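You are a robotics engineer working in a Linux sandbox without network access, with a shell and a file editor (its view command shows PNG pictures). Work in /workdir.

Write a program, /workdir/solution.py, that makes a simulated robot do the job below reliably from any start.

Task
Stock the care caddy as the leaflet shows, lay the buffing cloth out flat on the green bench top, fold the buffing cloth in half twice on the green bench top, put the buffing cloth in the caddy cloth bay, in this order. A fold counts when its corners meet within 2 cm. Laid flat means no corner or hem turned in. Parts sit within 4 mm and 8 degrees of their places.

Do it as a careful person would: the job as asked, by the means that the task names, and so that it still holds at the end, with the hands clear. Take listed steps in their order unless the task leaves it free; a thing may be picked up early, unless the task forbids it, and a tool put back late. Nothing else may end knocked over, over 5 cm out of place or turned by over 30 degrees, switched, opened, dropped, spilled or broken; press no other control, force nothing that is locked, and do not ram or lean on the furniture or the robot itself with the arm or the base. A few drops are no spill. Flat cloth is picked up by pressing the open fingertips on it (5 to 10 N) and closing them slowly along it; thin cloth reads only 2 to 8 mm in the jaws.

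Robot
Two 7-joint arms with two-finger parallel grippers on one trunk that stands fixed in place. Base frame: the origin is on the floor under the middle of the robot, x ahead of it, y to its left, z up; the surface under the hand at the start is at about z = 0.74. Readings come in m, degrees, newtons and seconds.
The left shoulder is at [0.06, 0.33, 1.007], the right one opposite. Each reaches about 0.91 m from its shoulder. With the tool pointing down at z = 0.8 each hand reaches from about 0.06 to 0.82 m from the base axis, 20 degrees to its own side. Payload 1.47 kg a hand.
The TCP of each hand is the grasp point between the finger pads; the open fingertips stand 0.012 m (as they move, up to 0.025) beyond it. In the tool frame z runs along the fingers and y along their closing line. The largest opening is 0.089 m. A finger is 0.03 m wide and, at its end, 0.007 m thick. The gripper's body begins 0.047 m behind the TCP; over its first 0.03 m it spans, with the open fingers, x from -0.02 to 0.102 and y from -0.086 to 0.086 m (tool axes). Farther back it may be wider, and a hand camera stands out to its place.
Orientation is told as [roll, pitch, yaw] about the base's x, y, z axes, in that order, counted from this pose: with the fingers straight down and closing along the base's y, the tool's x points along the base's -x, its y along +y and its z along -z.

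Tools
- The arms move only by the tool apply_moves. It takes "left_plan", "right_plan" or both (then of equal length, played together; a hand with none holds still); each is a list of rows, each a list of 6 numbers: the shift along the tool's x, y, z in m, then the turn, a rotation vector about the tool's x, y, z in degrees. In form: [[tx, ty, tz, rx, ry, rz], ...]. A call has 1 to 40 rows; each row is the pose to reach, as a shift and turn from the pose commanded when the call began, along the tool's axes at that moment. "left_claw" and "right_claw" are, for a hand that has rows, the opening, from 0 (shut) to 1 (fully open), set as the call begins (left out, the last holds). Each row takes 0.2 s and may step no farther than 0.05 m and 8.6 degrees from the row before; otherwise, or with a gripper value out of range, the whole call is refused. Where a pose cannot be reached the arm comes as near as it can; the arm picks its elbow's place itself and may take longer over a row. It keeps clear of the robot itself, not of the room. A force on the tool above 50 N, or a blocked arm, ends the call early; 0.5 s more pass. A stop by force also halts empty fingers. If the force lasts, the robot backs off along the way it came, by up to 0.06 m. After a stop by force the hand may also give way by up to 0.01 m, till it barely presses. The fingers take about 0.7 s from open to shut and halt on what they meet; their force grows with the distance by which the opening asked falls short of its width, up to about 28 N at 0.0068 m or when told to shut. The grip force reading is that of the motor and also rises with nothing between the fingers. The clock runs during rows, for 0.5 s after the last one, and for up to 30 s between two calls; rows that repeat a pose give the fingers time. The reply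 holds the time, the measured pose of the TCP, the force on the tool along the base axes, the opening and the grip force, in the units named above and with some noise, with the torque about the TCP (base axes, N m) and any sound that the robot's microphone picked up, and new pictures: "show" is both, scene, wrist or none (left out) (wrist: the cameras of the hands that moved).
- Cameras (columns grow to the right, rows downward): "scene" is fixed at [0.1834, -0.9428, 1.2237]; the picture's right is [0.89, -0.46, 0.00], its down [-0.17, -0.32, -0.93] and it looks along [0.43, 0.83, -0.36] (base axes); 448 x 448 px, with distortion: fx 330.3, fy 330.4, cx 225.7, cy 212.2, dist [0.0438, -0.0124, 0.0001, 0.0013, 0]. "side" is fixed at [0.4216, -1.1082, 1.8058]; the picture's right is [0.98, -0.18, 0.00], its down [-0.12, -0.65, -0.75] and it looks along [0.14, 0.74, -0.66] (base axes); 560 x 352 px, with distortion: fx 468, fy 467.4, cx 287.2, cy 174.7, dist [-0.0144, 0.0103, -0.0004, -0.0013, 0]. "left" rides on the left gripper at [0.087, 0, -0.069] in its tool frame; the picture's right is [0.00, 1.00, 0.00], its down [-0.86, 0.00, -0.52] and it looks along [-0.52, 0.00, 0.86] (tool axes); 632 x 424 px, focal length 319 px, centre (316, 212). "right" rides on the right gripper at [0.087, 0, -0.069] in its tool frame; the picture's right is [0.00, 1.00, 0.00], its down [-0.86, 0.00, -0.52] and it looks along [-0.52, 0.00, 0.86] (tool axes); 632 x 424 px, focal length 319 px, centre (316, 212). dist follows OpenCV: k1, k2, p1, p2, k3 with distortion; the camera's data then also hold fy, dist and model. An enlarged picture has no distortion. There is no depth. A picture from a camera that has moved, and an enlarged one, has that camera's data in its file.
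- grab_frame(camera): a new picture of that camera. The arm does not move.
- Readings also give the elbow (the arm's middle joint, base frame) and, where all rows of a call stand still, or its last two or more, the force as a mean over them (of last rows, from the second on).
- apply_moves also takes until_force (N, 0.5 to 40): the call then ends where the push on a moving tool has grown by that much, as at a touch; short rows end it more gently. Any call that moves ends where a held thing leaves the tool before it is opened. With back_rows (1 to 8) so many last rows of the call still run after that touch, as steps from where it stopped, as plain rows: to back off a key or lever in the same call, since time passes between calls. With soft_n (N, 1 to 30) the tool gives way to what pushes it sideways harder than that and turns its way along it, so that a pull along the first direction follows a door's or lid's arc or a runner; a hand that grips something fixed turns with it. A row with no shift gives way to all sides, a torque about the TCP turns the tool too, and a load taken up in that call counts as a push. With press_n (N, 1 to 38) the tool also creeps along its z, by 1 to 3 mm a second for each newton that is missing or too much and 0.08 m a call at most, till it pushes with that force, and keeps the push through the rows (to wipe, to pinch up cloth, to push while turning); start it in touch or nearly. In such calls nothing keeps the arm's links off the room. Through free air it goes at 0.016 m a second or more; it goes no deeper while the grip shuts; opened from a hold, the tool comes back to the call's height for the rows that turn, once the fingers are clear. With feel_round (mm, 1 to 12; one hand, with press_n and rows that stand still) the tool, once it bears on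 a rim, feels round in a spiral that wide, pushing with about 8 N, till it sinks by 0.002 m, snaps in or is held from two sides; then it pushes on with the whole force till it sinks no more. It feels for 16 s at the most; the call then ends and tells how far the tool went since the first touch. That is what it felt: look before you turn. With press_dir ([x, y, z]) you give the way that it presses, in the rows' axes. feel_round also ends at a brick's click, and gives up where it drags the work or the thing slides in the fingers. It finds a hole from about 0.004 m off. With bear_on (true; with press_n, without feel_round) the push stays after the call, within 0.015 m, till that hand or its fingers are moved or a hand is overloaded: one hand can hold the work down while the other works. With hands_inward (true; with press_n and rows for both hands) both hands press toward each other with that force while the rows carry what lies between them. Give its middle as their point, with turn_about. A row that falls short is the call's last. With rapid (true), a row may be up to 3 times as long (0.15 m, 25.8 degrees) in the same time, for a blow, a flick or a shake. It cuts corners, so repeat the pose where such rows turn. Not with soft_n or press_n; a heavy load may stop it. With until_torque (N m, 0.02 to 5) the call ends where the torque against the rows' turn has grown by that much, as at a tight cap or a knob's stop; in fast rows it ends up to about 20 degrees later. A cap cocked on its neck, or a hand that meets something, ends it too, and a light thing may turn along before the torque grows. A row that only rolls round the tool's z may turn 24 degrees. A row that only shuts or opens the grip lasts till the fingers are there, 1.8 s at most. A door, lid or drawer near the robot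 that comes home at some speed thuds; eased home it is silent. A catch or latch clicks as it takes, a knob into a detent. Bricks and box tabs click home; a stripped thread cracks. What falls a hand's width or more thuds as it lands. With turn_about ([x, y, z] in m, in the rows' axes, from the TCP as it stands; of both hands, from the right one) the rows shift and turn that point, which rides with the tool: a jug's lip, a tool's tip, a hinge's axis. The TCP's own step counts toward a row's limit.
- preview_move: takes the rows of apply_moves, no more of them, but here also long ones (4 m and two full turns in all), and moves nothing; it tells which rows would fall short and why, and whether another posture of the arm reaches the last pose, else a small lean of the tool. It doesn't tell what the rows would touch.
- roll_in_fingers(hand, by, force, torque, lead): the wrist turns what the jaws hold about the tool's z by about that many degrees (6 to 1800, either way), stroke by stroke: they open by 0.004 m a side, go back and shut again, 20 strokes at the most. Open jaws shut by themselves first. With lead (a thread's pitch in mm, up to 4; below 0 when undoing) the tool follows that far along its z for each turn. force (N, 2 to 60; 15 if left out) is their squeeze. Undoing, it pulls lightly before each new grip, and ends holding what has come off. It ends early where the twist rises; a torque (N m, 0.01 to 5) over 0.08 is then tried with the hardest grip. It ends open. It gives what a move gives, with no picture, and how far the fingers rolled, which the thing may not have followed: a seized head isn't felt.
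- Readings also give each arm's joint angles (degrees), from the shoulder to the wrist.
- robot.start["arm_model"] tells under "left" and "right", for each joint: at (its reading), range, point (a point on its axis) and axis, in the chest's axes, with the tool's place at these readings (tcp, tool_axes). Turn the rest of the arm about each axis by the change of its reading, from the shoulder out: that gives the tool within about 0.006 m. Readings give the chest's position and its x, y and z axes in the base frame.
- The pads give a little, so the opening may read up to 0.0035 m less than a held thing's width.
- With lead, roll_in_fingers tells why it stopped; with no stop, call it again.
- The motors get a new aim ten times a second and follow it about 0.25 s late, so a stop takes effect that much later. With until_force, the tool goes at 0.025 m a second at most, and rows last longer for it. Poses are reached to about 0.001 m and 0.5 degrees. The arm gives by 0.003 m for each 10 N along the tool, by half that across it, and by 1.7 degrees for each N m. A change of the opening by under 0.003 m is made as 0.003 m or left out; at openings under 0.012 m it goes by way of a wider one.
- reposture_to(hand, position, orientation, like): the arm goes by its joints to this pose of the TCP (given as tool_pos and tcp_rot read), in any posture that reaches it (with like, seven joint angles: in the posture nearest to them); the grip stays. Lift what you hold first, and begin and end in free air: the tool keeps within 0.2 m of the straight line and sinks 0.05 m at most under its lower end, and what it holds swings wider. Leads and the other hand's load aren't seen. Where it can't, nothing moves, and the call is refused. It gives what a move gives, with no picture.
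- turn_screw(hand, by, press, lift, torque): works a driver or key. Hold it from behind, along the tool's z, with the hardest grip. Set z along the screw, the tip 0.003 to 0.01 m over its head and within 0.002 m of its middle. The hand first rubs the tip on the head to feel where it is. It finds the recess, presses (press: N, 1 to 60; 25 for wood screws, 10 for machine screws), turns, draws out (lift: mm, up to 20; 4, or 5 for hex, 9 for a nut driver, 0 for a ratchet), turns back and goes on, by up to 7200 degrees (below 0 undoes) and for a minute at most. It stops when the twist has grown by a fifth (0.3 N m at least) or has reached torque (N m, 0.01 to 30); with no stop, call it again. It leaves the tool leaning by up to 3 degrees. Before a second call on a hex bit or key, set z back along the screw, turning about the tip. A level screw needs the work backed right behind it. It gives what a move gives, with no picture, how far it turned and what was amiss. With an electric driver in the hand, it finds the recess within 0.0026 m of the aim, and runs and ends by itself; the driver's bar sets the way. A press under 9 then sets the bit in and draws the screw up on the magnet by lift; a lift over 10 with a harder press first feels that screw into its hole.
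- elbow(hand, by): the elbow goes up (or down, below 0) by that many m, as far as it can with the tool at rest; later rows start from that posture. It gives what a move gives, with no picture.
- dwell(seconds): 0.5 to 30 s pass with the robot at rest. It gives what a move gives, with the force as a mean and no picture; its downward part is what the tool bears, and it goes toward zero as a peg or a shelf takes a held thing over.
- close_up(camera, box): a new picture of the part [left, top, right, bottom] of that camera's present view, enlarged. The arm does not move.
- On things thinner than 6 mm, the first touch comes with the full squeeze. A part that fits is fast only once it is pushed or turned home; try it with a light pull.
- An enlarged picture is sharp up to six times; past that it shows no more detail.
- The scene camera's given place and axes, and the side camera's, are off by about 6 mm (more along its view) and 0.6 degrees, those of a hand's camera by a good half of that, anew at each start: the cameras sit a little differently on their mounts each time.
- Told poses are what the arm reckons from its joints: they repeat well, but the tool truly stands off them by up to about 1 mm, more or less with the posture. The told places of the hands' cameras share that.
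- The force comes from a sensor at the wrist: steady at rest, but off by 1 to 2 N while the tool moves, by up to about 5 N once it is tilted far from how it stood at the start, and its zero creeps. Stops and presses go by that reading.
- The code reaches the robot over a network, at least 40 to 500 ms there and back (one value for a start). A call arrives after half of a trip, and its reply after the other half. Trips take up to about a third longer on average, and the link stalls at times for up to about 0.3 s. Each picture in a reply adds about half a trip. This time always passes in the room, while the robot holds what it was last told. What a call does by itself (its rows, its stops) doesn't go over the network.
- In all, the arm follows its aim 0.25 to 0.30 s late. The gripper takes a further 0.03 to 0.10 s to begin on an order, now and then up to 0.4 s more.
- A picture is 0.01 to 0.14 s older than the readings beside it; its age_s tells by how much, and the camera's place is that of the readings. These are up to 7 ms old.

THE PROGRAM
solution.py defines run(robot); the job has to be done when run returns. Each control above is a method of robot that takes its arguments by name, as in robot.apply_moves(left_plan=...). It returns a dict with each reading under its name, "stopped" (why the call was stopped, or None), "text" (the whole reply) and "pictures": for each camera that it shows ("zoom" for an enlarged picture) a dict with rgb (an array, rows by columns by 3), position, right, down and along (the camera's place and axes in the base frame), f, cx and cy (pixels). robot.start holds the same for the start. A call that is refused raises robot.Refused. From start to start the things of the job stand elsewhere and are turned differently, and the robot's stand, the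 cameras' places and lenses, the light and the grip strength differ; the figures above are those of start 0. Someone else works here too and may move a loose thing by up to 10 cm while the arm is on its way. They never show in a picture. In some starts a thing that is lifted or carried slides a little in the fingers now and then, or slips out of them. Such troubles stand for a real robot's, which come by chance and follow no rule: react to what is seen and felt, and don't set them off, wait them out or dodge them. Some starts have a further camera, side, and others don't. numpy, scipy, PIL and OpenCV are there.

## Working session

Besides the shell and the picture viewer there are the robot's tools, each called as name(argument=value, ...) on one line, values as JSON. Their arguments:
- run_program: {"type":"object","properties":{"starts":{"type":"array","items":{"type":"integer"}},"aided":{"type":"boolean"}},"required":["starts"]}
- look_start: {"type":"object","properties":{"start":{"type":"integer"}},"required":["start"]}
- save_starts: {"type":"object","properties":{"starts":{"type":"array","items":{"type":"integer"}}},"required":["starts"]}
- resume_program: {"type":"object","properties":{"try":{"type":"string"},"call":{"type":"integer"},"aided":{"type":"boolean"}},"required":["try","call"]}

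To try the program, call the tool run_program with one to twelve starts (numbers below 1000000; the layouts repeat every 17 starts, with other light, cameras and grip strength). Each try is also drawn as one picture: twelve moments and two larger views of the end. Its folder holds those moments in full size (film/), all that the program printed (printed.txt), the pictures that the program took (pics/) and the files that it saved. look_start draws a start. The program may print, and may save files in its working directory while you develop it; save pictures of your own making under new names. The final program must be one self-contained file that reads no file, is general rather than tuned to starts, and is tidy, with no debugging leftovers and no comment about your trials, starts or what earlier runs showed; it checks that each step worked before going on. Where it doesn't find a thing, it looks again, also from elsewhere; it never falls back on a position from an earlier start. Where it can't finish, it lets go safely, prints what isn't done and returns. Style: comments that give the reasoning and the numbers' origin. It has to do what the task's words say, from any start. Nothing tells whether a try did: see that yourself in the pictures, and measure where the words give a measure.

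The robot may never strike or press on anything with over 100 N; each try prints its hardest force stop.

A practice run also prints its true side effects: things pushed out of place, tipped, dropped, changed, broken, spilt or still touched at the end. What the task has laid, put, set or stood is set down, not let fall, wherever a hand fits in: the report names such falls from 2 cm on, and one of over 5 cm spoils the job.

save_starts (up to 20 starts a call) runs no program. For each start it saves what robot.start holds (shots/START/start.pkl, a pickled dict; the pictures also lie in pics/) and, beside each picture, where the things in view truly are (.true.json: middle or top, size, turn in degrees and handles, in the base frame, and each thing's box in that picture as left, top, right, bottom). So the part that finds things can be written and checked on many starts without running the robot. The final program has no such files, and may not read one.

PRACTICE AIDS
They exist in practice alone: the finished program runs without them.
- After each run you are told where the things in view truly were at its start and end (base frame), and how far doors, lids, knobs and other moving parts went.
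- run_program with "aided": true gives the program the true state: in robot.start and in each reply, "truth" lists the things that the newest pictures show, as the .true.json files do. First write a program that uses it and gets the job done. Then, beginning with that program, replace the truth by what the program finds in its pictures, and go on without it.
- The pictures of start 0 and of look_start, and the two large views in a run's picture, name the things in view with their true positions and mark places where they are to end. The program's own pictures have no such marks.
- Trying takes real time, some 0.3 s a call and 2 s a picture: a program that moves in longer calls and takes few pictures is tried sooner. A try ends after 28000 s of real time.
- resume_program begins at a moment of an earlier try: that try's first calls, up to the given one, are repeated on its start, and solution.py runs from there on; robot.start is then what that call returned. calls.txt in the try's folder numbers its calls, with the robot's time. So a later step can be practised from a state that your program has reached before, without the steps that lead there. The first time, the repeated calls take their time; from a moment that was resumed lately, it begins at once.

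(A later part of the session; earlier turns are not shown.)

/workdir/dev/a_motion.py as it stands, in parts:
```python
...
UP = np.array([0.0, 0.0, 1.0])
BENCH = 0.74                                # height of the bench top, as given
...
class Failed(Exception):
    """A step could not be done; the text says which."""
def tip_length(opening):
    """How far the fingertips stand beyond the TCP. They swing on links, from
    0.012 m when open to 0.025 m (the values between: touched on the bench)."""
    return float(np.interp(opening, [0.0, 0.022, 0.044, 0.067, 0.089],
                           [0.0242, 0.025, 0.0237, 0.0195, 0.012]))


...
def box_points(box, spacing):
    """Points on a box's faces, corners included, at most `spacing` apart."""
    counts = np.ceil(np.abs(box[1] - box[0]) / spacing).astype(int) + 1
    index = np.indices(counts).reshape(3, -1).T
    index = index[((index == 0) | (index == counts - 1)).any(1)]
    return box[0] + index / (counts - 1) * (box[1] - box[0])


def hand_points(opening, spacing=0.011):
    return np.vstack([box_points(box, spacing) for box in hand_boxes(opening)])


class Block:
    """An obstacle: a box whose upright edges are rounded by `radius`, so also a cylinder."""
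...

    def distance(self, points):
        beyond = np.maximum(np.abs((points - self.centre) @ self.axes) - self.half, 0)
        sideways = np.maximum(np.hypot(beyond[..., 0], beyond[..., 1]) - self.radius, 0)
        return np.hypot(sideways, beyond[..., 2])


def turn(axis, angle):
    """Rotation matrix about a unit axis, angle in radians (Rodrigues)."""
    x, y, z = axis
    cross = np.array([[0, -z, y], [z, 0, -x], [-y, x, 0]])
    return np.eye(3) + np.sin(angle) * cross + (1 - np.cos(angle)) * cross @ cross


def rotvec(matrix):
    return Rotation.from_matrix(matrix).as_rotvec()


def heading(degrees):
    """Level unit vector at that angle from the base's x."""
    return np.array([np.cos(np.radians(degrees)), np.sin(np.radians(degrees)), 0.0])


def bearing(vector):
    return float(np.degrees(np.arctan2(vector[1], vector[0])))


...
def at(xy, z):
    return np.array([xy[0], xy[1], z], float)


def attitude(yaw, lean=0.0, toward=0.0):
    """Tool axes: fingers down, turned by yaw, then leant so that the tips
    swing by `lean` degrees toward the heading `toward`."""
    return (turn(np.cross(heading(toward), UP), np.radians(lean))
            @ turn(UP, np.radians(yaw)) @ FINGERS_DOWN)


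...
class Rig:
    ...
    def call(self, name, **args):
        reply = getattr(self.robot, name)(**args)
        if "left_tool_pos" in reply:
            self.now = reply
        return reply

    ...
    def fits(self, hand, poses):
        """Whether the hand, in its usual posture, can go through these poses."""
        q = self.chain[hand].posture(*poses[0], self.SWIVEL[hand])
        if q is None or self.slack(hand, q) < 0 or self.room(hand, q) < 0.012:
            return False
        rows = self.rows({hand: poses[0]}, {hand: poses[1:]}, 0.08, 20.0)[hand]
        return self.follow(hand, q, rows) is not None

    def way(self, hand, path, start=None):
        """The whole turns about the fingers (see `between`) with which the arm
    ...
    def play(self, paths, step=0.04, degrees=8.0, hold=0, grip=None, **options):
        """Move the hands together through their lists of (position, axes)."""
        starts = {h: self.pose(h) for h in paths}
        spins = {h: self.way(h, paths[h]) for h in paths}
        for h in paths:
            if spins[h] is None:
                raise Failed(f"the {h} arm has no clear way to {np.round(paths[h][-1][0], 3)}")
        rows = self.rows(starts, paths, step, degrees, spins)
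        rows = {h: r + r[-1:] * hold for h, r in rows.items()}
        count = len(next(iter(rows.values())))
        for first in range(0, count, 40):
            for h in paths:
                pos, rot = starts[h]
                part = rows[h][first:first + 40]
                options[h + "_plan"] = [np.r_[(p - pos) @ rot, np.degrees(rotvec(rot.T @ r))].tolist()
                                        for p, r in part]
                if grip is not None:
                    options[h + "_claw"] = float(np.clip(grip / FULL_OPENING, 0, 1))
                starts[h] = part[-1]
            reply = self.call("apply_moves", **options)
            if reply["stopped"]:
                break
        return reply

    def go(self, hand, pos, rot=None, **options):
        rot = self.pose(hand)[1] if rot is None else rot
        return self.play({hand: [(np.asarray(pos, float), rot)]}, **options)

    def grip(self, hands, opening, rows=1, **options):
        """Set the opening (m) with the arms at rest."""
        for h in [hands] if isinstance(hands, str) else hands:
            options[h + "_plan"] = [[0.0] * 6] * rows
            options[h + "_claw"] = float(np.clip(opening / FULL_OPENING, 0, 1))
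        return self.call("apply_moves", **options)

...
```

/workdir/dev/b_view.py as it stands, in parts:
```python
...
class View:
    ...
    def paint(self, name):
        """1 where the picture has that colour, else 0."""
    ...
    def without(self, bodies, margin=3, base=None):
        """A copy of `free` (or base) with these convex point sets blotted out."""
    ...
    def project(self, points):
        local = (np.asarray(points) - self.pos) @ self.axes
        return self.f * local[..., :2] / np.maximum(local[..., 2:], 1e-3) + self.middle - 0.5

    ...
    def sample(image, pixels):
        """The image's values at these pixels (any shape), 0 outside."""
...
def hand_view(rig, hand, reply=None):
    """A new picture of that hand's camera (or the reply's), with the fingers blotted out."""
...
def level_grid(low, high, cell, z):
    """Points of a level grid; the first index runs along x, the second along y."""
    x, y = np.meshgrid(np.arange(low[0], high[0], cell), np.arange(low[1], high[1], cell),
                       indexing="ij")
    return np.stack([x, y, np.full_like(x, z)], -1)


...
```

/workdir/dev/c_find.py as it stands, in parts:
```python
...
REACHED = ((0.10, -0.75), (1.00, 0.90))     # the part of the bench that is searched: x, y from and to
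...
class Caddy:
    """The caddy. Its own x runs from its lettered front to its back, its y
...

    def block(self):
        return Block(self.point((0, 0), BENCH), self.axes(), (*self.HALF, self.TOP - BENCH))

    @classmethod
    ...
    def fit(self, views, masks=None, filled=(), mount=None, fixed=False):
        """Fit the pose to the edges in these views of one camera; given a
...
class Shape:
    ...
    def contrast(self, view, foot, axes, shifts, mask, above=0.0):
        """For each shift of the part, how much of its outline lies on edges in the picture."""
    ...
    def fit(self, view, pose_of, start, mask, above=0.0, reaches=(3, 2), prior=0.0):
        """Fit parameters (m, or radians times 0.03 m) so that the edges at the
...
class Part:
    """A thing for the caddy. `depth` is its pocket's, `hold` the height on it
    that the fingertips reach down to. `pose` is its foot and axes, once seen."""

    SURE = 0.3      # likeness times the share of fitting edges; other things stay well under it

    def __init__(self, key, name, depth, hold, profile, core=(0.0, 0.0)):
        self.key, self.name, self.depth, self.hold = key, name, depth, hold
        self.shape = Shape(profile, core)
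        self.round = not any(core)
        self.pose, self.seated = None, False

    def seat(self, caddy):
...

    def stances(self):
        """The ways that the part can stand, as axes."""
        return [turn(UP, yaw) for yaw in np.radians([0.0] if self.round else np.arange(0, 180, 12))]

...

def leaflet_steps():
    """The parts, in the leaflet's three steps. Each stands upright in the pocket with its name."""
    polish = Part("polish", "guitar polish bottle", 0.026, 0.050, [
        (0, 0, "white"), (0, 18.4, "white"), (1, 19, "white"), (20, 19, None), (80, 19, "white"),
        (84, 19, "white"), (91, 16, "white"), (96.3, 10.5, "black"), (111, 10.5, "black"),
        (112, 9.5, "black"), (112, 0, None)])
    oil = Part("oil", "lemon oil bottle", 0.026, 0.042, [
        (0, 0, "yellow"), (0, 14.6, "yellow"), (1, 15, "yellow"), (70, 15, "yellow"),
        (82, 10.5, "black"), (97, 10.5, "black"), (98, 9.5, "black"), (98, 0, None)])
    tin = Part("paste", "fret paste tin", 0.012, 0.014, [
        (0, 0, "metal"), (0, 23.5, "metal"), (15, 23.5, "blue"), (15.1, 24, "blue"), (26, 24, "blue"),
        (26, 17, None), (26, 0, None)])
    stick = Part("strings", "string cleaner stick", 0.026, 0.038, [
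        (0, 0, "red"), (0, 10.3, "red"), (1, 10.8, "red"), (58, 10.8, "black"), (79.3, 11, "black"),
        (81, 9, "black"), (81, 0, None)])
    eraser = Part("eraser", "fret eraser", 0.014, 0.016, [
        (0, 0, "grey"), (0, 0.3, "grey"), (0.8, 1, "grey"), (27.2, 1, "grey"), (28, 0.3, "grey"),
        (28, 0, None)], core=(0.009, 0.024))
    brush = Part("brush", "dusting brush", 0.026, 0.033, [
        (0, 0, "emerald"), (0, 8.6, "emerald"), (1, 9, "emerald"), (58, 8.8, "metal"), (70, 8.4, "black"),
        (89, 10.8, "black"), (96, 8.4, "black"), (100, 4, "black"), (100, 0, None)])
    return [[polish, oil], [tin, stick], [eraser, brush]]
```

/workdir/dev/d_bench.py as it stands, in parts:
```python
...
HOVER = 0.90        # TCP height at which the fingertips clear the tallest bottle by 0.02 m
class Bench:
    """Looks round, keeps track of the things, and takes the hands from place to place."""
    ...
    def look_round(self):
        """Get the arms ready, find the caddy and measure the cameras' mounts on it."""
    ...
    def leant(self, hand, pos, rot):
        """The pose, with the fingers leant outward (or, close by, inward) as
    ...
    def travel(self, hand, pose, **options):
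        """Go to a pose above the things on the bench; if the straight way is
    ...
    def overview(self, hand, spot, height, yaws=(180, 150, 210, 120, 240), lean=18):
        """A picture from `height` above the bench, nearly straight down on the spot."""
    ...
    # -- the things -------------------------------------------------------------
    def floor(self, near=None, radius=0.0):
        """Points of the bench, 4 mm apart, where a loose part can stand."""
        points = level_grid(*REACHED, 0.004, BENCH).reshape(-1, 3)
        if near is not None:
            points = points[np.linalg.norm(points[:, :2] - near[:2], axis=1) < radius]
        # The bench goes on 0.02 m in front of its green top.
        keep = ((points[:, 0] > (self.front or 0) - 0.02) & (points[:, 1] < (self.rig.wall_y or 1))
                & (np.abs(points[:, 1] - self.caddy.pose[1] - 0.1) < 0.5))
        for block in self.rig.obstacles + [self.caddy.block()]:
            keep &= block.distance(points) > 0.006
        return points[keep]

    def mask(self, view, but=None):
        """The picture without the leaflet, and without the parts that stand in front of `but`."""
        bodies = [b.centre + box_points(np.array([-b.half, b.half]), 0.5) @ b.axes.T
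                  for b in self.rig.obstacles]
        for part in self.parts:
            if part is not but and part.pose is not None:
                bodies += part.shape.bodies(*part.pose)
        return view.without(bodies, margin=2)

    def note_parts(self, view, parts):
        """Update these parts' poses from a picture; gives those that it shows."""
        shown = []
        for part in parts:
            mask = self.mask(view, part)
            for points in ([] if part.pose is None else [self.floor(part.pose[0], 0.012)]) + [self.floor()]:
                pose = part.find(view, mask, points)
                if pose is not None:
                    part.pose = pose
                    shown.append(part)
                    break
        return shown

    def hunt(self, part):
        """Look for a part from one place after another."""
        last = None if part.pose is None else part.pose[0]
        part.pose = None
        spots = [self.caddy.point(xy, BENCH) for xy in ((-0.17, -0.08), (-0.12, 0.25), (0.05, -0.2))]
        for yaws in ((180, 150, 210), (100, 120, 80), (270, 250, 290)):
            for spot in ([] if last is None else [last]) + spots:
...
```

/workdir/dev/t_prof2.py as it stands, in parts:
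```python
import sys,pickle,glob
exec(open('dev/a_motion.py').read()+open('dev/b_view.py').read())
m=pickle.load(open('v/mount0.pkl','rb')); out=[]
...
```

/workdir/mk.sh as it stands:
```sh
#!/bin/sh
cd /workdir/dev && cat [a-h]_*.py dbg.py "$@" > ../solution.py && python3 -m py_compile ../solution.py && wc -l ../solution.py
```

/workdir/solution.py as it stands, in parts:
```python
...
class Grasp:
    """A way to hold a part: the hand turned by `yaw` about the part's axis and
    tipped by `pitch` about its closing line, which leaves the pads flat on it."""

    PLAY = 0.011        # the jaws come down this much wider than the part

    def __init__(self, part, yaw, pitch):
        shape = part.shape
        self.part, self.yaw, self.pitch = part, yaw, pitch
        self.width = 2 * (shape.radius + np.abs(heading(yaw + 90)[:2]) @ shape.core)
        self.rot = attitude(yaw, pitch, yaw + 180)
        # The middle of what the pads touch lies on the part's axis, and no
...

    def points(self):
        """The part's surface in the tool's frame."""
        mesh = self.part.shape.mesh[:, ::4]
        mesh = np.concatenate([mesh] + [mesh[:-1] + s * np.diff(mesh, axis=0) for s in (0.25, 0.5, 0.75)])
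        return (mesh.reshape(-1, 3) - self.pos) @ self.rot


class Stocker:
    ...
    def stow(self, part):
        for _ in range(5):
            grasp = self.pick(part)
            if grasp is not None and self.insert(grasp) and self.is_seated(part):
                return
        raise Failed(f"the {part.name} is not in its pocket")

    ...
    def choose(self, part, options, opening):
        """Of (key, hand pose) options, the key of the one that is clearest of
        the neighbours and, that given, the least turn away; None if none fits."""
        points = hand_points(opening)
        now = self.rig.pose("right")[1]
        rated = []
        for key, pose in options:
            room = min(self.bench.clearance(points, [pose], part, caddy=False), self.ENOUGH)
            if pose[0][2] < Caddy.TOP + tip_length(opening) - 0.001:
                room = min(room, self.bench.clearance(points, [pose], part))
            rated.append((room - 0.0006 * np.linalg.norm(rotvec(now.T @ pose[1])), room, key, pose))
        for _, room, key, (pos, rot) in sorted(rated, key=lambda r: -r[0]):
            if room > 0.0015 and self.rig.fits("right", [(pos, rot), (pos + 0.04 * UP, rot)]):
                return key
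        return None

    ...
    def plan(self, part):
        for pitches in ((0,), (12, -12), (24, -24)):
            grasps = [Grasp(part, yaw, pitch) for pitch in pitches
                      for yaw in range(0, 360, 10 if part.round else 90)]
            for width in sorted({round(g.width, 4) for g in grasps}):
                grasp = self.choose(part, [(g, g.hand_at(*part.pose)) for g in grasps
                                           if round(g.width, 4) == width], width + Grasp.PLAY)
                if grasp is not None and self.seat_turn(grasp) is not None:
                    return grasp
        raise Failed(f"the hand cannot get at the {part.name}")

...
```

View /workdir/v/a.png

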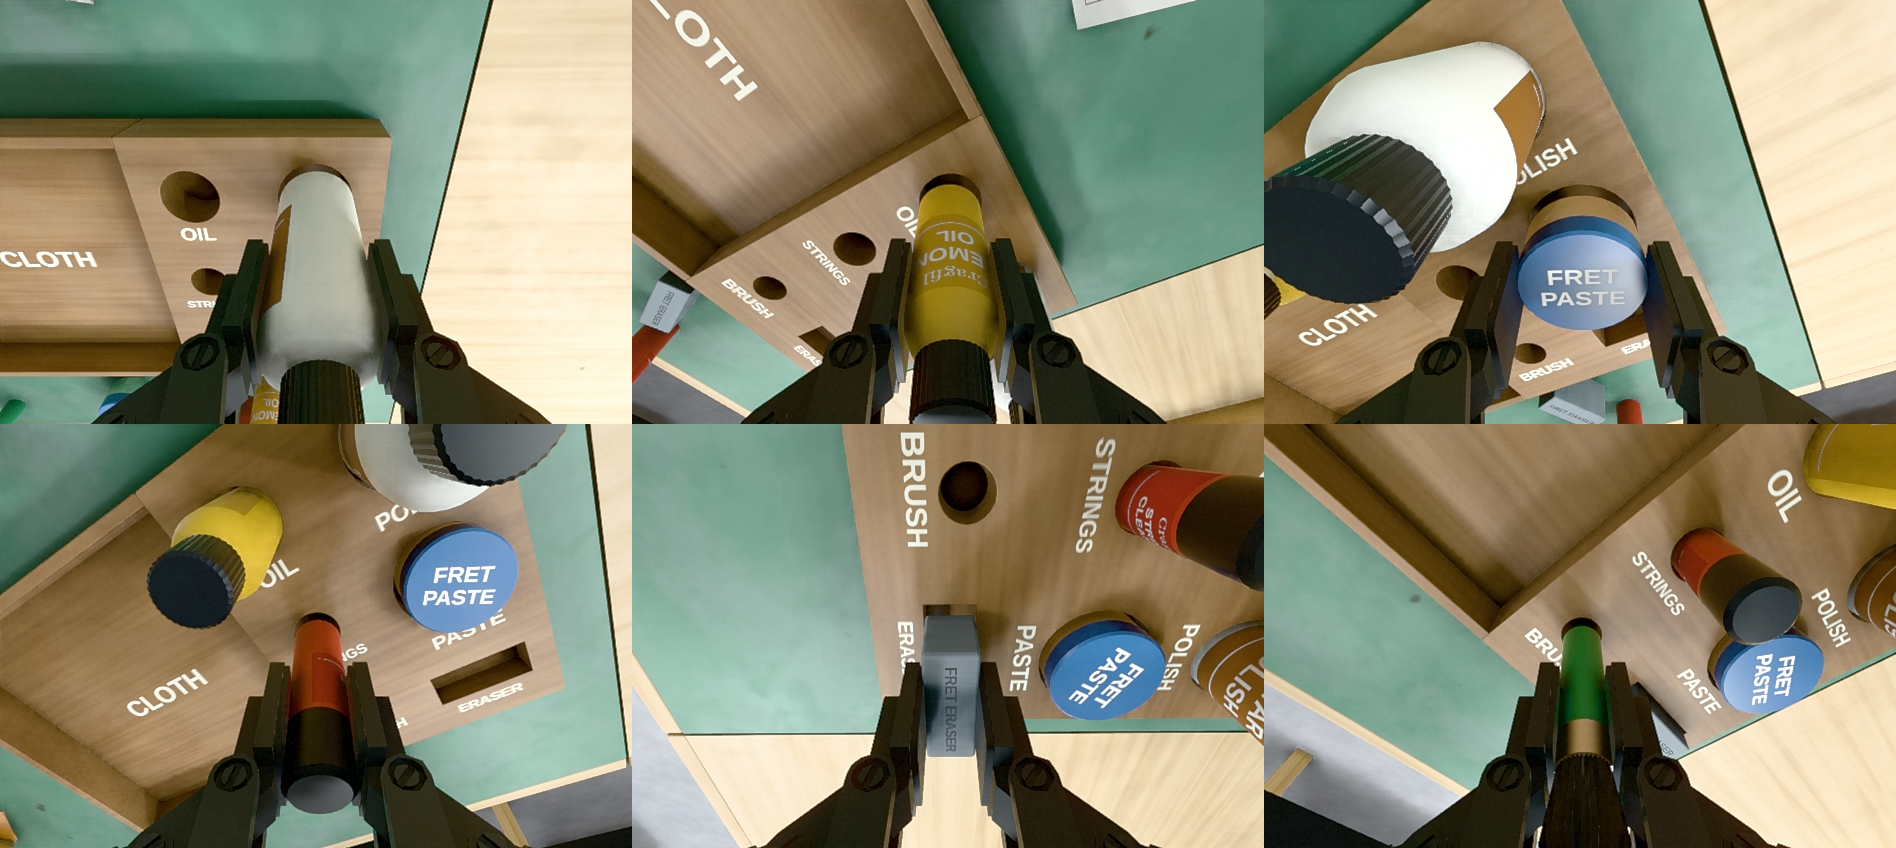

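```bash
cd /workdir && python3 - <<'E'
s=open('dev/c_find.py').read()
a=s.index('    def stances(self'); b=s.index('def leaflet_steps')
s=s[:a]+'''    def upright(self):
        return self.pose[1][2, 2] > 0.9

    def stances(self, fallen):
        """The ways that the part can stand (or lie): its foot, from the point under its middle, and its axes."""
        if not fallen:
            return [(np.zeros(3), turn(UP, yaw))
                    for yaw in np.radians([0.0] if self.round else np.arange(0, 180, 12))]
        lying = [turn(UP, yaw) @ turn((0, 1, 0), np.pi / 2)
                 for yaw in np.radians(np.arange(0, 360 if self.round else 180, 12))]
        shape = self.shape
        return [((shape.radius + shape.core[0]) * UP - axes[:, 2] * shape.height / 2, axes) for axes in lying]

    def find(self, view, mask, points, fallen=False):
        """The part's pose at one of these points, if colours and edges both
        bear it out, and how well they do."""
        shape = self.shape
        blot = cv2.dilate(view.paint(shape.main) * mask, np.ones((7, 7)))
        middle = shape.spots[shape.main][0].mean(0)
        guesses = []
        for offset, axes in self.stances(fallen):
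            feet = points[view.sample(blot, view.project(points + offset + axes @ middle)) > 0.5] + offset
            if len(feet):
                feet = feet[::1 + len(feet) // 3000]
                values = shape.likeness(view, feet, axes, mask)
                guesses += [(values[i], feet[i], axes) for i in np.argsort(-values)[:150] if values[i] > 0.25]
        best, best_value, tried = None, self.SURE, []
        for _, foot, axes in sorted(guesses, key=lambda g: -g[0]):
            if len(tried) < 3 and all(np.linalg.norm(foot - t) > 0.02 for t in tried):
                tried.append(foot)
                pose, agreed = self.refine(view, mask, (foot, axes), 0.012)
                value = agreed * np.sqrt(shape.likeness(view, pose[0][None], pose[1], mask)[0])
                if value > best_value:
                    best, best_value = pose, value
        return best, best_value

    def refine(self, view, mask, pose, span, above=0.0):
        """The pose, shifted by up to `span` and turned on its level till the
        edges fit; and the share of them that do."""
        foot, axes = pose
        middle = foot + axes[:, 2] * self.shape.height / 2
        turns = not self.round or axes[2, 2] < 0.9

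        def pose_of(values):
            spin = turn(UP, values[2:].sum() / 0.03)
            return middle + at(values, 0) + spin @ (foot - middle), spin @ axes

        cell = 1.5 * np.linalg.norm(view.pos - middle) / view.f
        shifts = level_grid((-span, -span), (span, span), cell, 0).reshape(-1, 3)
        arcs = 0.03 * np.radians([0, -4, 4, -8, 8, -12, 12] if turns else [0])
        values = [self.shape.contrast(view, *pose_of(np.array([0, 0, arc])), shifts, mask, above) for arc in arcs]
        k, i = np.unravel_index(np.argmax(values), np.shape(values))
        values, agreed = self.shape.fit(view, pose_of, [*shifts[i, :2], arcs[k]][:2 + turns], mask, above)
        return pose_of(values), agreed


'''+s[b:]
s=s.replace("SURE = 0.3      # likeness times the share of fitting edges; other things stay well under it","SURE = 0.42     # of `find`'s measure: the parts mostly reach 0.6 to 0.9, other things under 0.35")
open('dev/c_find.py','w').write(s)

s=open('dev/d_bench.py').read()
a=s.index('    def floor(self')
s=s[:a]+'''    def floor(self, near=None, radius=0.0):
        """Points 4 mm apart where a loose part can be: on the bench, on the caddy or in its bay."""
        points = level_grid(*REACHED, 0.004, BENCH).reshape(-1, 3)
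        if near is not None:
            points = points[np.linalg.norm(points[:, :2] - near[:2], axis=1) < radius]
        # The bench goes on 0.02 m in front of its green top.
        keep = ((points[:, 0] > (self.front or 0) - 0.03) & (points[:, 1] < (self.rig.wall_y or 1))
                & (np.abs(points[:, 1] - self.caddy.pose[1] - 0.1) < 0.5))
        for block in self.rig.obstacles:
            keep &= block.distance(points) > 0.006
        points[:, 2] = self.caddy.height(points)
        return points[keep]

    def mask(self, view, but=None):
        """The picture without the leaflet, and without the parts that stand in front of `but`."""
        def away(part):
            return np.inf if part is None or part.pose is None else np.linalg.norm((part.pose[0] - view.pos)[:2])

        bodies = [b.centre + box_points(np.array([-b.half, b.half]), 0.5) @ b.axes.T
                  for b in self.rig.obstacles]
        for part in self.parts:
            if away(part) < away(but):
                bodies += part.shape.bodies(*part.pose)
        if but is not None and but.pose is not None and but.pose[0][2] < BENCH + 0.003:
            box = box_points(np.array([(*Caddy.HALF, 0), (-Caddy.HALF[0], -Caddy.HALF[1], 0)]) + 1e-6 * np.array([[0], [1]]) * UP, 0.03)
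            top = self.caddy.point((0, 0), Caddy.TOP) + box @ self.caddy.axes().T
            if self.caddy.block().distance(but.pose[0] + np.outer(np.linspace(0, 0.3, 12), view.pos - but.pose[0])).min() == 0:
                bodies.append(top)
        return view.without(bodies, margin=2)

    def note_parts(self, view, parts, fallen=False):
        """Update these parts' poses from a picture; gives those that it shows."""
        shown = []
        for part in parts:
            mask, found = self.mask(view, part), (None, 0)
            if part.pose is not None:
                middle = part.block().centre
                found = part.find(view, mask, self.floor(middle, 0.012), not part.upright())
            if found[0] is None:
                found = max((part.find(view, mask, self.floor(), f) for f in {False, fallen}), key=lambda r: r[1])
            if found[0] is not None:
                part.pose, part.sure = found
                shown.append(part)
        return shown

    def hunt(self, part, last=None):
        """Look for a part, standing or fallen, from one place after another."""
        last = last if part.pose is None else part.pose[0]
        part.pose = None
        spots = [self.caddy.point(xy, BENCH) for xy in ((-0.15, -0.08), (-0.1, 0.25), (0.05, -0.15))]
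        for yaws in ((180, 150, 210), (100, 120, 80), (270, 250, 290)):
            for spot in ([] if last is None else [last + 0.09 * heading(yaws[0] + 180)]) + spots:
                try:
                    view = self.overview("right", spot, 0.34, yaws, lean=8)
                except Failed:
                    continue
                self.note_parts(view, [p for p in self.parts if p is not part and not p.seated])
                if self.note_parts(view, [part], fallen=True):
                    return
        raise Failed(f"the {part.name} is not to be seen")

    def clearance(self, points, poses, but=None):
        """The least distance of these points, taken to each of the poses, from the
        other things. The caddy and the bench count 0.01 m more: nothing there tips over."""
        points = np.vstack([pos + points @ rot.T for pos, rot in poses])
        blocks = self.rig.obstacles + [p.block() for p in self.parts if p is not but and p.pose is not None]
        firm = min(self.caddy.distance(points).min(), points[:, 2].min() - BENCH)
        return min([block.distance(points).min() for block in blocks] + [firm + 0.01 * (firm > 0.001)])
'''
s=s.replace('''        if but is not None and but.pose is not None and but.pose[0][2] < BENCH + 0.003:
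            box = box_points(np.array([(*Caddy.HALF, 0), (-Caddy.HALF[0], -Caddy.HALF[1], 0)]) + 1e-6 * np.array([[0], [1]]) * UP, 0.03)
            top = self.caddy.point((0, 0), Caddy.TOP) + box @ self.caddy.axes().T
            if self.caddy.block().distance(but.pose[0] + np.outer(np.linspace(0, 0.3, 12), view.pos - but.pose[0])).min() == 0:
                bodies.append(top)
''','')
s=s.replace('''        bodies = [b.centre + box_points(np.array([-b.half, b.half]), 0.5) @ b.axes.T
                  for b in self.rig.obstacles]
''','''        bodies = [block.points() for block in self.rig.obstacles]
''')
open('dev/d_bench.py','w').write(s)

s=open('dev/a_motion.py').read()
s=s.replace('''    def distance(self, points):''','''    def points(self):
        return self.centre + box_points(np.array([-self.half, self.half]), 0.05) @ self.axes.T

    def distance(self, points):''')
open('dev/a_motion.py','w').write(s)

s=open('dev/c_find.py').read()
s=s.replace('''    def block(self):
        return Block(self.point((0, 0), BENCH), self.axes(), (*self.HALF, self.TOP - BENCH))
''','''    def height(self, points):
        """The level of what lies under these points: the bench, the caddy's top or its bay."""
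        local = ((points - self.point((0, 0), 0)) @ self.axes())[..., :2]
        return np.where((np.abs(local - self.BAY) < self.BAY_HALF).all(-1), self.BAY_FLOOR,
                        np.where((np.abs(local) < self.HALF).all(-1), self.TOP, BENCH))

    def distance(self, points):
        """From the caddy, whose bay is hollow."""
        solid = Block(self.point((0, 0), BENCH), self.axes(), (*self.HALF, self.TOP - BENCH))
        local = ((points - self.point(self.BAY, 0)) @ self.axes())
        hollow = np.minimum(self.BAY_HALF - np.abs(local[..., :2]).max(-1), local[..., 2] - self.BAY_FLOOR)
        return np.maximum(solid.distance(points), hollow)
''')
open('dev/c_find.py','w').write(s)
E
cat > dev/e_stock.py <<'E'


# ---------------------------------------------------------------------------
# Stocking the caddy. The right hand does it all: only it reaches the pockets.
# ---------------------------------------------------------------------------
class Grasp:
    """A way to hold a part: the hand turned by `yaw` about the part's axis and
    tipped by `pitch` about its closing line, which leaves the pads flat on it.
    `pos` and `rot` are the hand's pose in the part's frame."""

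    PLAY = 0.011        # the jaws come down this much wider than the part

    def __init__(self, part, yaw, pitch):
        shape = part.shape
        self.part, self.yaw, self.pitch = part, yaw, pitch
        self.width = 2 * (shape.radius + np.abs(heading(yaw + 90)[:2]) @ shape.core)
        self.rot = attitude(yaw, pitch, yaw + 180)
        tip = tip_length(self.width)
        if part.upright():
            # The middle of what the pads touch lies on the part's axis, and no
            # corner of a fingertip (0.016 m from its middle) comes lower than `hold`.
            behind = min(0.02, (shape.height - part.hold) / 2)
            height = part.hold + behind * -self.rot[2, 2] + 0.016 * abs(self.rot[2, 0])
            self.pos = height * UP - (tip - behind) * self.rot[:, 2]
        else:
            # On a part that lies, the lower corner of the fingertips stops 2 mm
            # over what it lies on (a part's own x then points down).
            rise = 0.002 + 0.016 * abs(self.rot[0, 0]) - shape.radius - shape.core[0]
            self.pos = np.array([-max(rise, -0.012), 0, 0.5 * shape.height]) - tip * self.rot[:, 2]
        self.seen = self.origin = None

    def hand_at(self, foot, axes):
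        return foot + axes @ self.pos, axes @ self.rot

    def part_at(self, pos, rot):
        axes = rot @ self.rot.T
        return pos - axes @ self.pos, axes

    def correct(self, hand, part):
        """Take these poses of the hand and of the part for the grasp."""
        self.pos, self.rot = (hand[0] - part[0]) @ part[1], part[1].T @ hand[1]

    def points(self):
        """The part's surface in the tool's frame."""
        mesh = self.part.shape.mesh[:, ::4]
        mesh = np.concatenate([mesh] + [mesh[:-1] + s * np.diff(mesh, axis=0) for s in (0.25, 0.5, 0.75)])
        return (mesh.reshape(-1, 3) - self.pos) @ self.rot


class Stocker:
    ENOUGH = 0.012      # more clearance than this is no better

    def __init__(self, bench):
        self.bench, self.rig = bench, bench.rig

    def stock(self):
        """Fill the pockets in the leaflet's order. A part that slips, or that
        someone moves, is looked for and taken afresh."""
        for part in self.bench.parts:
            for _ in range(10):
                if not part.seated:
                    self.stow(part)
            if not part.seated:
                raise Failed(f"the {part.name} is not in its pocket")

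    def stow(self, part):
        """One try at a part."""
        if part.pose is None:
            self.bench.hunt(part)
        grasp = self.plan(part)
        if not self.pick(grasp):
            return
        if not (self.insert(grasp) if part.upright() else self.stand_up(grasp)):
            self.put_back(grasp)
            self.bench.hunt(part, self.rig.pose("right")[0])
        # A part may also have dropped into its pocket.
        if part.upright() and np.linalg.norm((part.pose[0] - part.seat(self.bench.caddy)[0])[:2]) < 0.03:
            self.check_seat(part)

    # -- choosing how to hold and turn --------------------------------------------
    def choose(self, part, options, opening):
        """Of (key, hand pose) options, the key of the one that is clearest of
        the neighbours and, that given, the least turn away; None if none fits."""
        points, now, rated = hand_points(opening), self.rig.pose("right")[1], []
        for key, pose in options:
            room = min(self.bench.clearance(points, [pose], part), self.ENOUGH)
            rated.append((room - 0.0006 * np.linalg.norm(rotvec(now.T @ pose[1])), room, key, pose))
        for _, room, key, (pos, rot) in sorted(rated, key=lambda r: -r[0]):
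            if room > 0.0015 and self.rig.fits("right", [(pos, rot), (pos + 0.04 * UP, rot)]):
                return key
        return None

    def goal(self, grasp):
        """Where the part is to go, as a pose: into its pocket, turned in any way
        that fits; a fallen part is first stood on a free spot of the bench."""
        part, caddy = grasp.part, self.bench.caddy
        if part.upright():
            foot, axes = part.seat(caddy)
            poses = [(foot, axes @ turn(UP, a)) for a in np.radians(np.arange(0, 360, 10 if part.round else 180))]
        else:
            spots = self.bench.free_spots(part)
            poses = [(foot, turn(UP, a)) for foot in spots for a in np.radians(np.arange(0, 360, 20))]
        return self.choose(part, [(pose, grasp.hand_at(*pose)) for pose in poses], grasp.width + 0.007)

    def plan(self, part):
        """A grasp that fits both where the part is and where it is to go."""
        if part.upright():
            yaws = range(0, 360, 10 if part.round else 90)
            choices = [[(yaw, pitch) for yaw in yaws for pitch in {size, -size}] for size in (0, 12, 24, 36)]
        else:
            # Half of the quarter turn is taken before it, half after.
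            choices = [[(0, size), (180, -size)] for size in (55, 65, 45, 75, 90)]
        for choice in choices:
            grasps = [Grasp(part, *angles) for angles in choice]
            for width in sorted({round(g.width, 4) for g in grasps}):
                options = [(g, g.hand_at(*part.pose)) for g in grasps if round(g.width, 4) == width]
                for _ in range(2):
                    grasp = self.choose(part, options, width + Grasp.PLAY)
                    if grasp is not None and self.goal(grasp) is not None:
                        return grasp
                    options = [option for option in options if option[0] is not grasp]
        raise Failed(f"the hand cannot get at the {part.name}")

    # -- picking ----------------------------------------------------------------
    def over(self, pose, height=HOVER):
        pose = at(pose[0], max(height, pose[0][2] + 0.03)), pose[1]
        return self.bench.leant("right", *pose) or pose

    def pick(self, grasp):
        """Take the part. False if it is not where it was, or the way is not clear any more."""
        bench, rig, part = self.bench, self.rig, grasp.part
        opening, before = grasp.width + Grasp.PLAY, part.pose
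        bench.travel("right", self.over(grasp.hand_at(*before)), grip=opening, hold=1)
        if part not in bench.note_parts(hand_view(rig, "right"), [p for p in bench.parts if not p.seated]):
            bench.hunt(part)
            return False
        if part.pose[1][:, 0] @ before[1][:, 0] < -0.7:      # the eraser looks alike from both ends
            part.pose = part.pose[0], turn(UP, np.pi) @ part.pose[1]
        pos, rot = grasp.hand_at(*part.pose)
        if (np.linalg.norm(part.pose[0] - before[0]) > 0.012 or np.abs(part.pose[1] - before[1]).max() > 0.3
                or bench.clearance(hand_points(opening), [(pos, rot)], part) < 0.0012):
            return False
        # Quickly to just over the part, then slowly enough to stop at a touch.
        top = max(body[:, 2].max() for body in part.shape.bodies(*part.pose))
        above = at(pos, top + tip_length(opening) + 0.012), rot
        rig.play({"right": [self.over((pos, rot), rig.pose("right")[0][2]), above]})
        stopped = rig.go("right", pos, rot, step=0.01, until_force=5)["stopped"]
        view = hand_view(rig, "right")
        pose, agreed = part.refine(view, view.free, part.pose, 0.005)
        self.debug0(locals())
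        if not stopped and agreed > 0.3 and np.linalg.norm(pose[0] - part.pose[0]) < 0.003:
            rig.grip("right", 0.0)
            if abs(rig.opening("right") - grasp.width + 0.0015) < 0.004:
                self.note_grasp(grasp, (pose[0] + part.pose[0]) / 2)
                return True
            rig.grip("right", opening)
        rig.go("right", *above)
        return False

    def note_grasp(self, grasp, foot):
        """Record how the part sits in the jaws, which have drawn it to their middle."""
        pos, rot = grasp.origin = self.rig.pose("right")
        closing, axes = rot[:, 1], grasp.part.pose[1]
        if not (grasp.part.round and grasp.part.upright()):
            axes = turn(UP, np.radians(bearing(closing) - bearing(axes @ grasp.rot[:, 1]))) @ axes
        foot = foot + at(closing, 0) * ((pos - foot) @ closing)
        grasp.correct((pos, rot), (foot, axes))
        grasp.part.pose = foot, axes
        grasp.seen = self.in_hand(grasp, hand_view(self.rig, "right"))[0]

    def in_hand(self, grasp, view):
        """Fit how the held part lies against the grasp: how far it has slid toward
        its foot, turned between the pads (radians times 0.03 m) and stands off
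        their middle. Also gives the share of fitting edges, and the pose for such values."""
        pos, rot = self.rig.pose("right")
        foot, axes = grasp.part_at(pos, rot)
        pivot = pos + (tip_length(grasp.width) - 0.012) * rot[:, 2]
        down = -axes[:, 2] if grasp.part.upright() else rot[:, 2]
        shape = grasp.part.shape

        def pose_of(values):
            tipped = turn(rot[:, 1], values[1] / 0.03)
            return pivot + tipped @ (foot + values[0] * down - pivot) + values[2] * rot[:, 1], tipped @ axes

        slides, arcs = np.arange(-0.004, 0.024, 0.0007), 0.03 * np.radians([0, -2, 2, -5, 5, -9, 9, -14, 14])
        values = [shape.contrast(view, *pose_of([0, arc, 0]), np.outer(slides, down), view.free) for arc in arcs]
        k, i = np.unravel_index(np.argmax(values - 0.004 * np.abs(np.sign(arcs))[:, None]), np.shape(values))
        values, agreed = shape.fit(view, pose_of, [slides[i], arcs[k], 0], view.free, reaches=(4, 2), prior=300)
        return values, agreed, pose_of

    def holds(self, grasp):
        """Whether the part is still held well enough; the grasp is brought up to date."""
        rig, part = self.rig, grasp.part
        if abs(rig.opening("right") - grasp.width + 0.0015) > 0.004:
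            return False
        self.view = hand_view(rig, "right")
        values, agreed, pose_of = self.in_hand(grasp, self.view)
        slid, turned = (values - grasp.seen)[:2]
        self.debug(locals())
        if agreed < 0.35 or slid > 0.012 or abs(turned) > 0.03 * np.radians(8):
            return False
        # Under 1 mm and 1.5 degrees, the fit's own scatter is more than what it finds.
        if abs(slid) < 0.001 and abs(turned) < 0.03 * np.radians(1.5):
            slid = turned = 0.0
        part.pose = pose_of([slid, turned, values[2]])
        grasp.correct(rig.pose("right"), part.pose)
        return True

    # -- carrying and putting down ------------------------------------------------
    def carry(self, grasp, goal):
        """Take the part to that pose, as low as the other things allow: it falls less if it slips."""
        bench, rig = self.bench, self.rig
        start, end = rig.pose("right"), grasp.hand_at(*goal)
        points = np.vstack([hand_points(grasp.width, 0.016), grasp.points()])
        needed = min(0.8 * bench.clearance(points, [end], grasp.part), self.ENOUGH)
        for raised in np.arange(0.006, 0.15, 0.012):
            path = [bench.leant("right", at(start[0], max(start[0][2], end[0][2] + raised)), start[1]),
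                    bench.leant("right", end[0] + raised * UP, end[1]), end]
            spin = None if None in path else rig.way("right", path[1:], path[0])
            if spin is not None:
                rows = rig.rows({"right": path[0]}, {"right": path[1:2]}, 0.008, 4.0, {"right": spin})["right"]
                if bench.clearance(points, rows, grasp.part) >= min(needed, 0.8 * bench.clearance(points, path[:1], grasp.part)):
                    return not (rig.go("right", *path[0], step=0.02)["stopped"]
                                or rig.play({"right": path[1:]}, step=0.03, hold=1)["stopped"])
        return False

    def insert(self, grasp):
        """Carry the part to its pocket and lower it in. False if it is still in the hand, or lost."""
        bench, rig, part = self.bench, self.rig, grasp.part
        goal = self.goal(grasp)
        if goal is None or not self.carry(grasp, (at(goal[0], Caddy.TOP + 0.012), goal[1])) or not self.holds(grasp):
            return False
        # Pocket and part are seen in one picture, so the errors of the arm and of the camera's mount drop out.
        if not bench.recheck_caddy(self.view):
            return False
        seat, axes = part.seat(bench.caddy)[0], goal[1]
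        if not part.round:
            axes = bench.caddy.axes() @ turn(UP, np.pi * (axes[:, 0] @ bench.caddy.axes()[:, 0] < 0))
        rig.go("right", *grasp.hand_at(at(seat, Caddy.TOP + 0.005), axes), step=0.02)
        sunk = self.lower(grasp, grasp.hand_at(at(seat, Caddy.TOP + 0.004), axes))
        if sunk < 0.004:
            down = (-UP @ rig.pose("right")[1]).tolist()
            rig.call("apply_moves", right_plan=[[0.0] * 6] * 2, press_n=5, press_dir=down, feel_round=4)
            pos, rot = rig.pose("right")
            sunk = self.lower(grasp, (pos + 0.001 * UP, rot))
        self.debug2(locals())
        if sunk < 0.006 or rig.opening("right") < grasp.width - 0.006:
            return False
        self.release(grasp, grasp.width + 0.007)
        part.pose = seat, axes
        return True

    def lower(self, grasp, start):
        """From that pose straight down to a touch; gives how deep the part is then in its pocket."""
        foot = grasp.part_at(*start)[0]
        end = start[0] - (foot[2] - Caddy.TOP + grasp.part.depth + 0.003) * UP, start[1]
        self.rig.play({"right": [start, end]}, step=0.005, until_force=4)
        return Caddy.TOP - grasp.part_at(*self.rig.pose("right"))[0][2]

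    def stand_up(self, grasp):
        """Turn a fallen part upright in the air and stand it on the bench."""
        rig, part = self.rig, grasp.part
        goal = self.goal(grasp)
        if goal is None:
            return False
        end = grasp.hand_at(*goal)
        high = HOVER + 0.06
        path = [(at(rig.pose("right")[0], high), rig.pose("right")[1]), (at(end[0], high), end[1]),
                (end[0] + 0.02 * UP, end[1])]
        if rig.way("right", path[1:], path[0]) is None:
            return False
        if rig.go("right", *path[0], step=0.025)["stopped"] or rig.play({"right": path[1:]}, step=0.025)["stopped"]:
            return False
        rig.go("right", end[0] - 0.005 * UP, end[1], step=0.005, until_force=4)
        self.release(grasp, grasp.width + 0.014)
        part.pose = goal
        return True

    def release(self, grasp, opening):
        """Open, and draw the hand straight up off the part."""
        self.rig.grip("right", opening)
        pos, rot = self.rig.pose("right")
        self.rig.play({"right": [(pos + 0.04 * UP, rot), self.over((pos, rot), HOVER + 0.015)]}, hold=1)

    def put_back(self, grasp):
        """Set whatever is still in the jaws down where the part came from. It
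        may hang far lower than it was taken, so the hand feels its way down."""
        rig = self.rig
        if rig.opening("right") > 0.005:
            pos, rot = rig.pose("right")
            if np.linalg.norm((pos - grasp.origin[0])[:2]) > 0.005:
                high = HOVER + 0.07
                rig.go("right", *self.over((pos, rot), high), step=0.025)
                rig.play({"right": [self.over(grasp.origin, high),
                                    (grasp.origin[0] + 0.06 * UP, grasp.origin[1])]}, step=0.025)
            rig.go("right", *grasp.origin, step=0.01, until_force=4)
        self.release(grasp, grasp.width + Grasp.PLAY)
        grasp.part.pose = None

    def check_seat(self, part):
        """Look whether the part stands in its pocket; if not, find where it is."""
        bench, rig = self.bench, self.rig
        seat = part.seat(bench.caddy)
        for yaw in (None, 200, 100, 290):
            if yaw is not None:
                bench.travel("right", self.over((seat[0], attitude(yaw)), HOVER + 0.015), hold=1)
            part.pose = seat
            if bench.shows_seated(hand_view(rig, "right"), part):
                part.seated = True
                return
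        bench.hunt(part)
E
cat >> dev/d_bench.py <<'E'

    def free_spots(self, part):
        """A few places on the green top, near the part, that are well clear of everything else."""
        points = level_grid((self.front + 0.05, self.caddy.pose[1] - 0.2),
                            (self.caddy.pose[0] + 0.05, self.caddy.pose[1] + 0.35), 0.02, BENCH).reshape(-1, 3)
        blocks = self.rig.obstacles + [p.block() for p in self.parts if p is not part and p.pose is not None]
        room = np.min([block.distance(points) for block in blocks + [self.caddy]], 0)
        merit = np.minimum(room, 0.07) - 0.1 * np.linalg.norm(points - part.pose[0], axis=1)
        spots = []
        for point in points[np.argsort(-merit)]:
            if len(spots) < 4 and all(np.linalg.norm(point - spot) > 0.05 for spot in spots):
                spots.append(point)
        return spots

    def recheck_caddy(self, view):
        """Fit the caddy's pose afresh to a close picture. False, with the caddy
        found anew, if it is not where it was."""
        filled, mask = [p.key for p in self.parts if p.seated], self.mask(view)
        fresh = Caddy(self.caddy.pose)
        fresh.fit([view], [mask], filled)
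        if fresh.misfit > 0.6:
            fresh = Caddy.find([view], self.caddy.pose[:2]) or fresh
            fresh.fit([view], [mask], filled)
        moved = np.linalg.norm((fresh.pose - self.caddy.pose) * (1, 1, 0.1))
        self.misfit = fresh.misfit
        if fresh.misfit < 0.6:
            self.caddy = fresh
            for part in self.parts:
                part.pose = part.seat(fresh) if part.seated else part.pose
        return moved < 0.004 or fresh.misfit > 0.6

    def shows_seated(self, view, part):
        """Whether the part's edges above the rim are where they are when it stands in its pocket."""
        seat, mask = part.seat(self.caddy), self.mask(view, part)
        pose, agreed = part.refine(view, mask, seat, 0.004, part.depth + 0.001)
        likeness = part.shape.likeness(view, pose[0][None], pose[1], mask, part.depth + 0.001)[0]
        print('     seat',part.key,(pose[0]-seat[0])*1e3,round(agreed,2),round(likeness,2))
        return agreed * np.sqrt(likeness) > 0.35 and np.linalg.norm(pose[0] - seat[0]) < 0.003
E
cat > dev/r1.py <<'E'
def _tr(s,g):
    t=s.rig.truth.get(g.part.name)
    if not t: return ''
    f,a=g.part_at(*s.rig.pose('right')); return (np.array(t['centre'])-f-a[:,2]*g.part.shape.height/2)@s.rig.pose('right')[1]*1e3,t['tilt']
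def _d0(s,L):
    g=L['grasp']; print(f"#{s.rig.n} {g.part.key} up={g.part.upright()} yaw{g.yaw} p{g.pitch} sure={g.part.sure:.2f} low",(L['pose'][0]-g.part.pose[0])@L['rot']*1e3,round(L['agreed'],2),L['stopped'] or '')
def _d(s,L):
    g=L['grasp']; print(f"     held w={s.rig.opening('right')} seen",g.seen*1e3,'now',L['values']*1e3,round(L['agreed'],2),'true',*_tr(s,g))
def _d2(s,L):
    g=L['grasp']; f=g.part_at(*s.rig.pose('right'))[0]; print('     in:',(f-L['seat'])*1e3,'misfit',round(s.bench.misfit,2),'t',s.rig.now['clock'])
Stocker.debug=_d; Stocker.debug2=_d2; Stocker.debug0=_d0
def run(robot):
    b=Bench(robot)
    try:
        b.look_round(); print('cad',b.caddy.pose*[1e3,1e3,57.3],round(b.caddy.misfit,2),[p.key for p in b.parts if p.pose is None])
        Stocker(b).stock()
    except Exception: print(traceback.format_exc()[-600:])
    print('rt',round(time.time()-b.rig.t0),b.rig.now['clock'],[p.key for p in b.parts if not p.seated])
E
cat > dev/quiet.py <<'E'
# all prints go to a file, not to the reply
import builtins
_lf=open('log.txt','w')
def print(*a,**k): k.pop('flush',0); builtins.print(*a,file=_lf,flush=True,**k)
E
./mk.sh quiet.py r1.py
```

```text
1606 ../solution.py
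```

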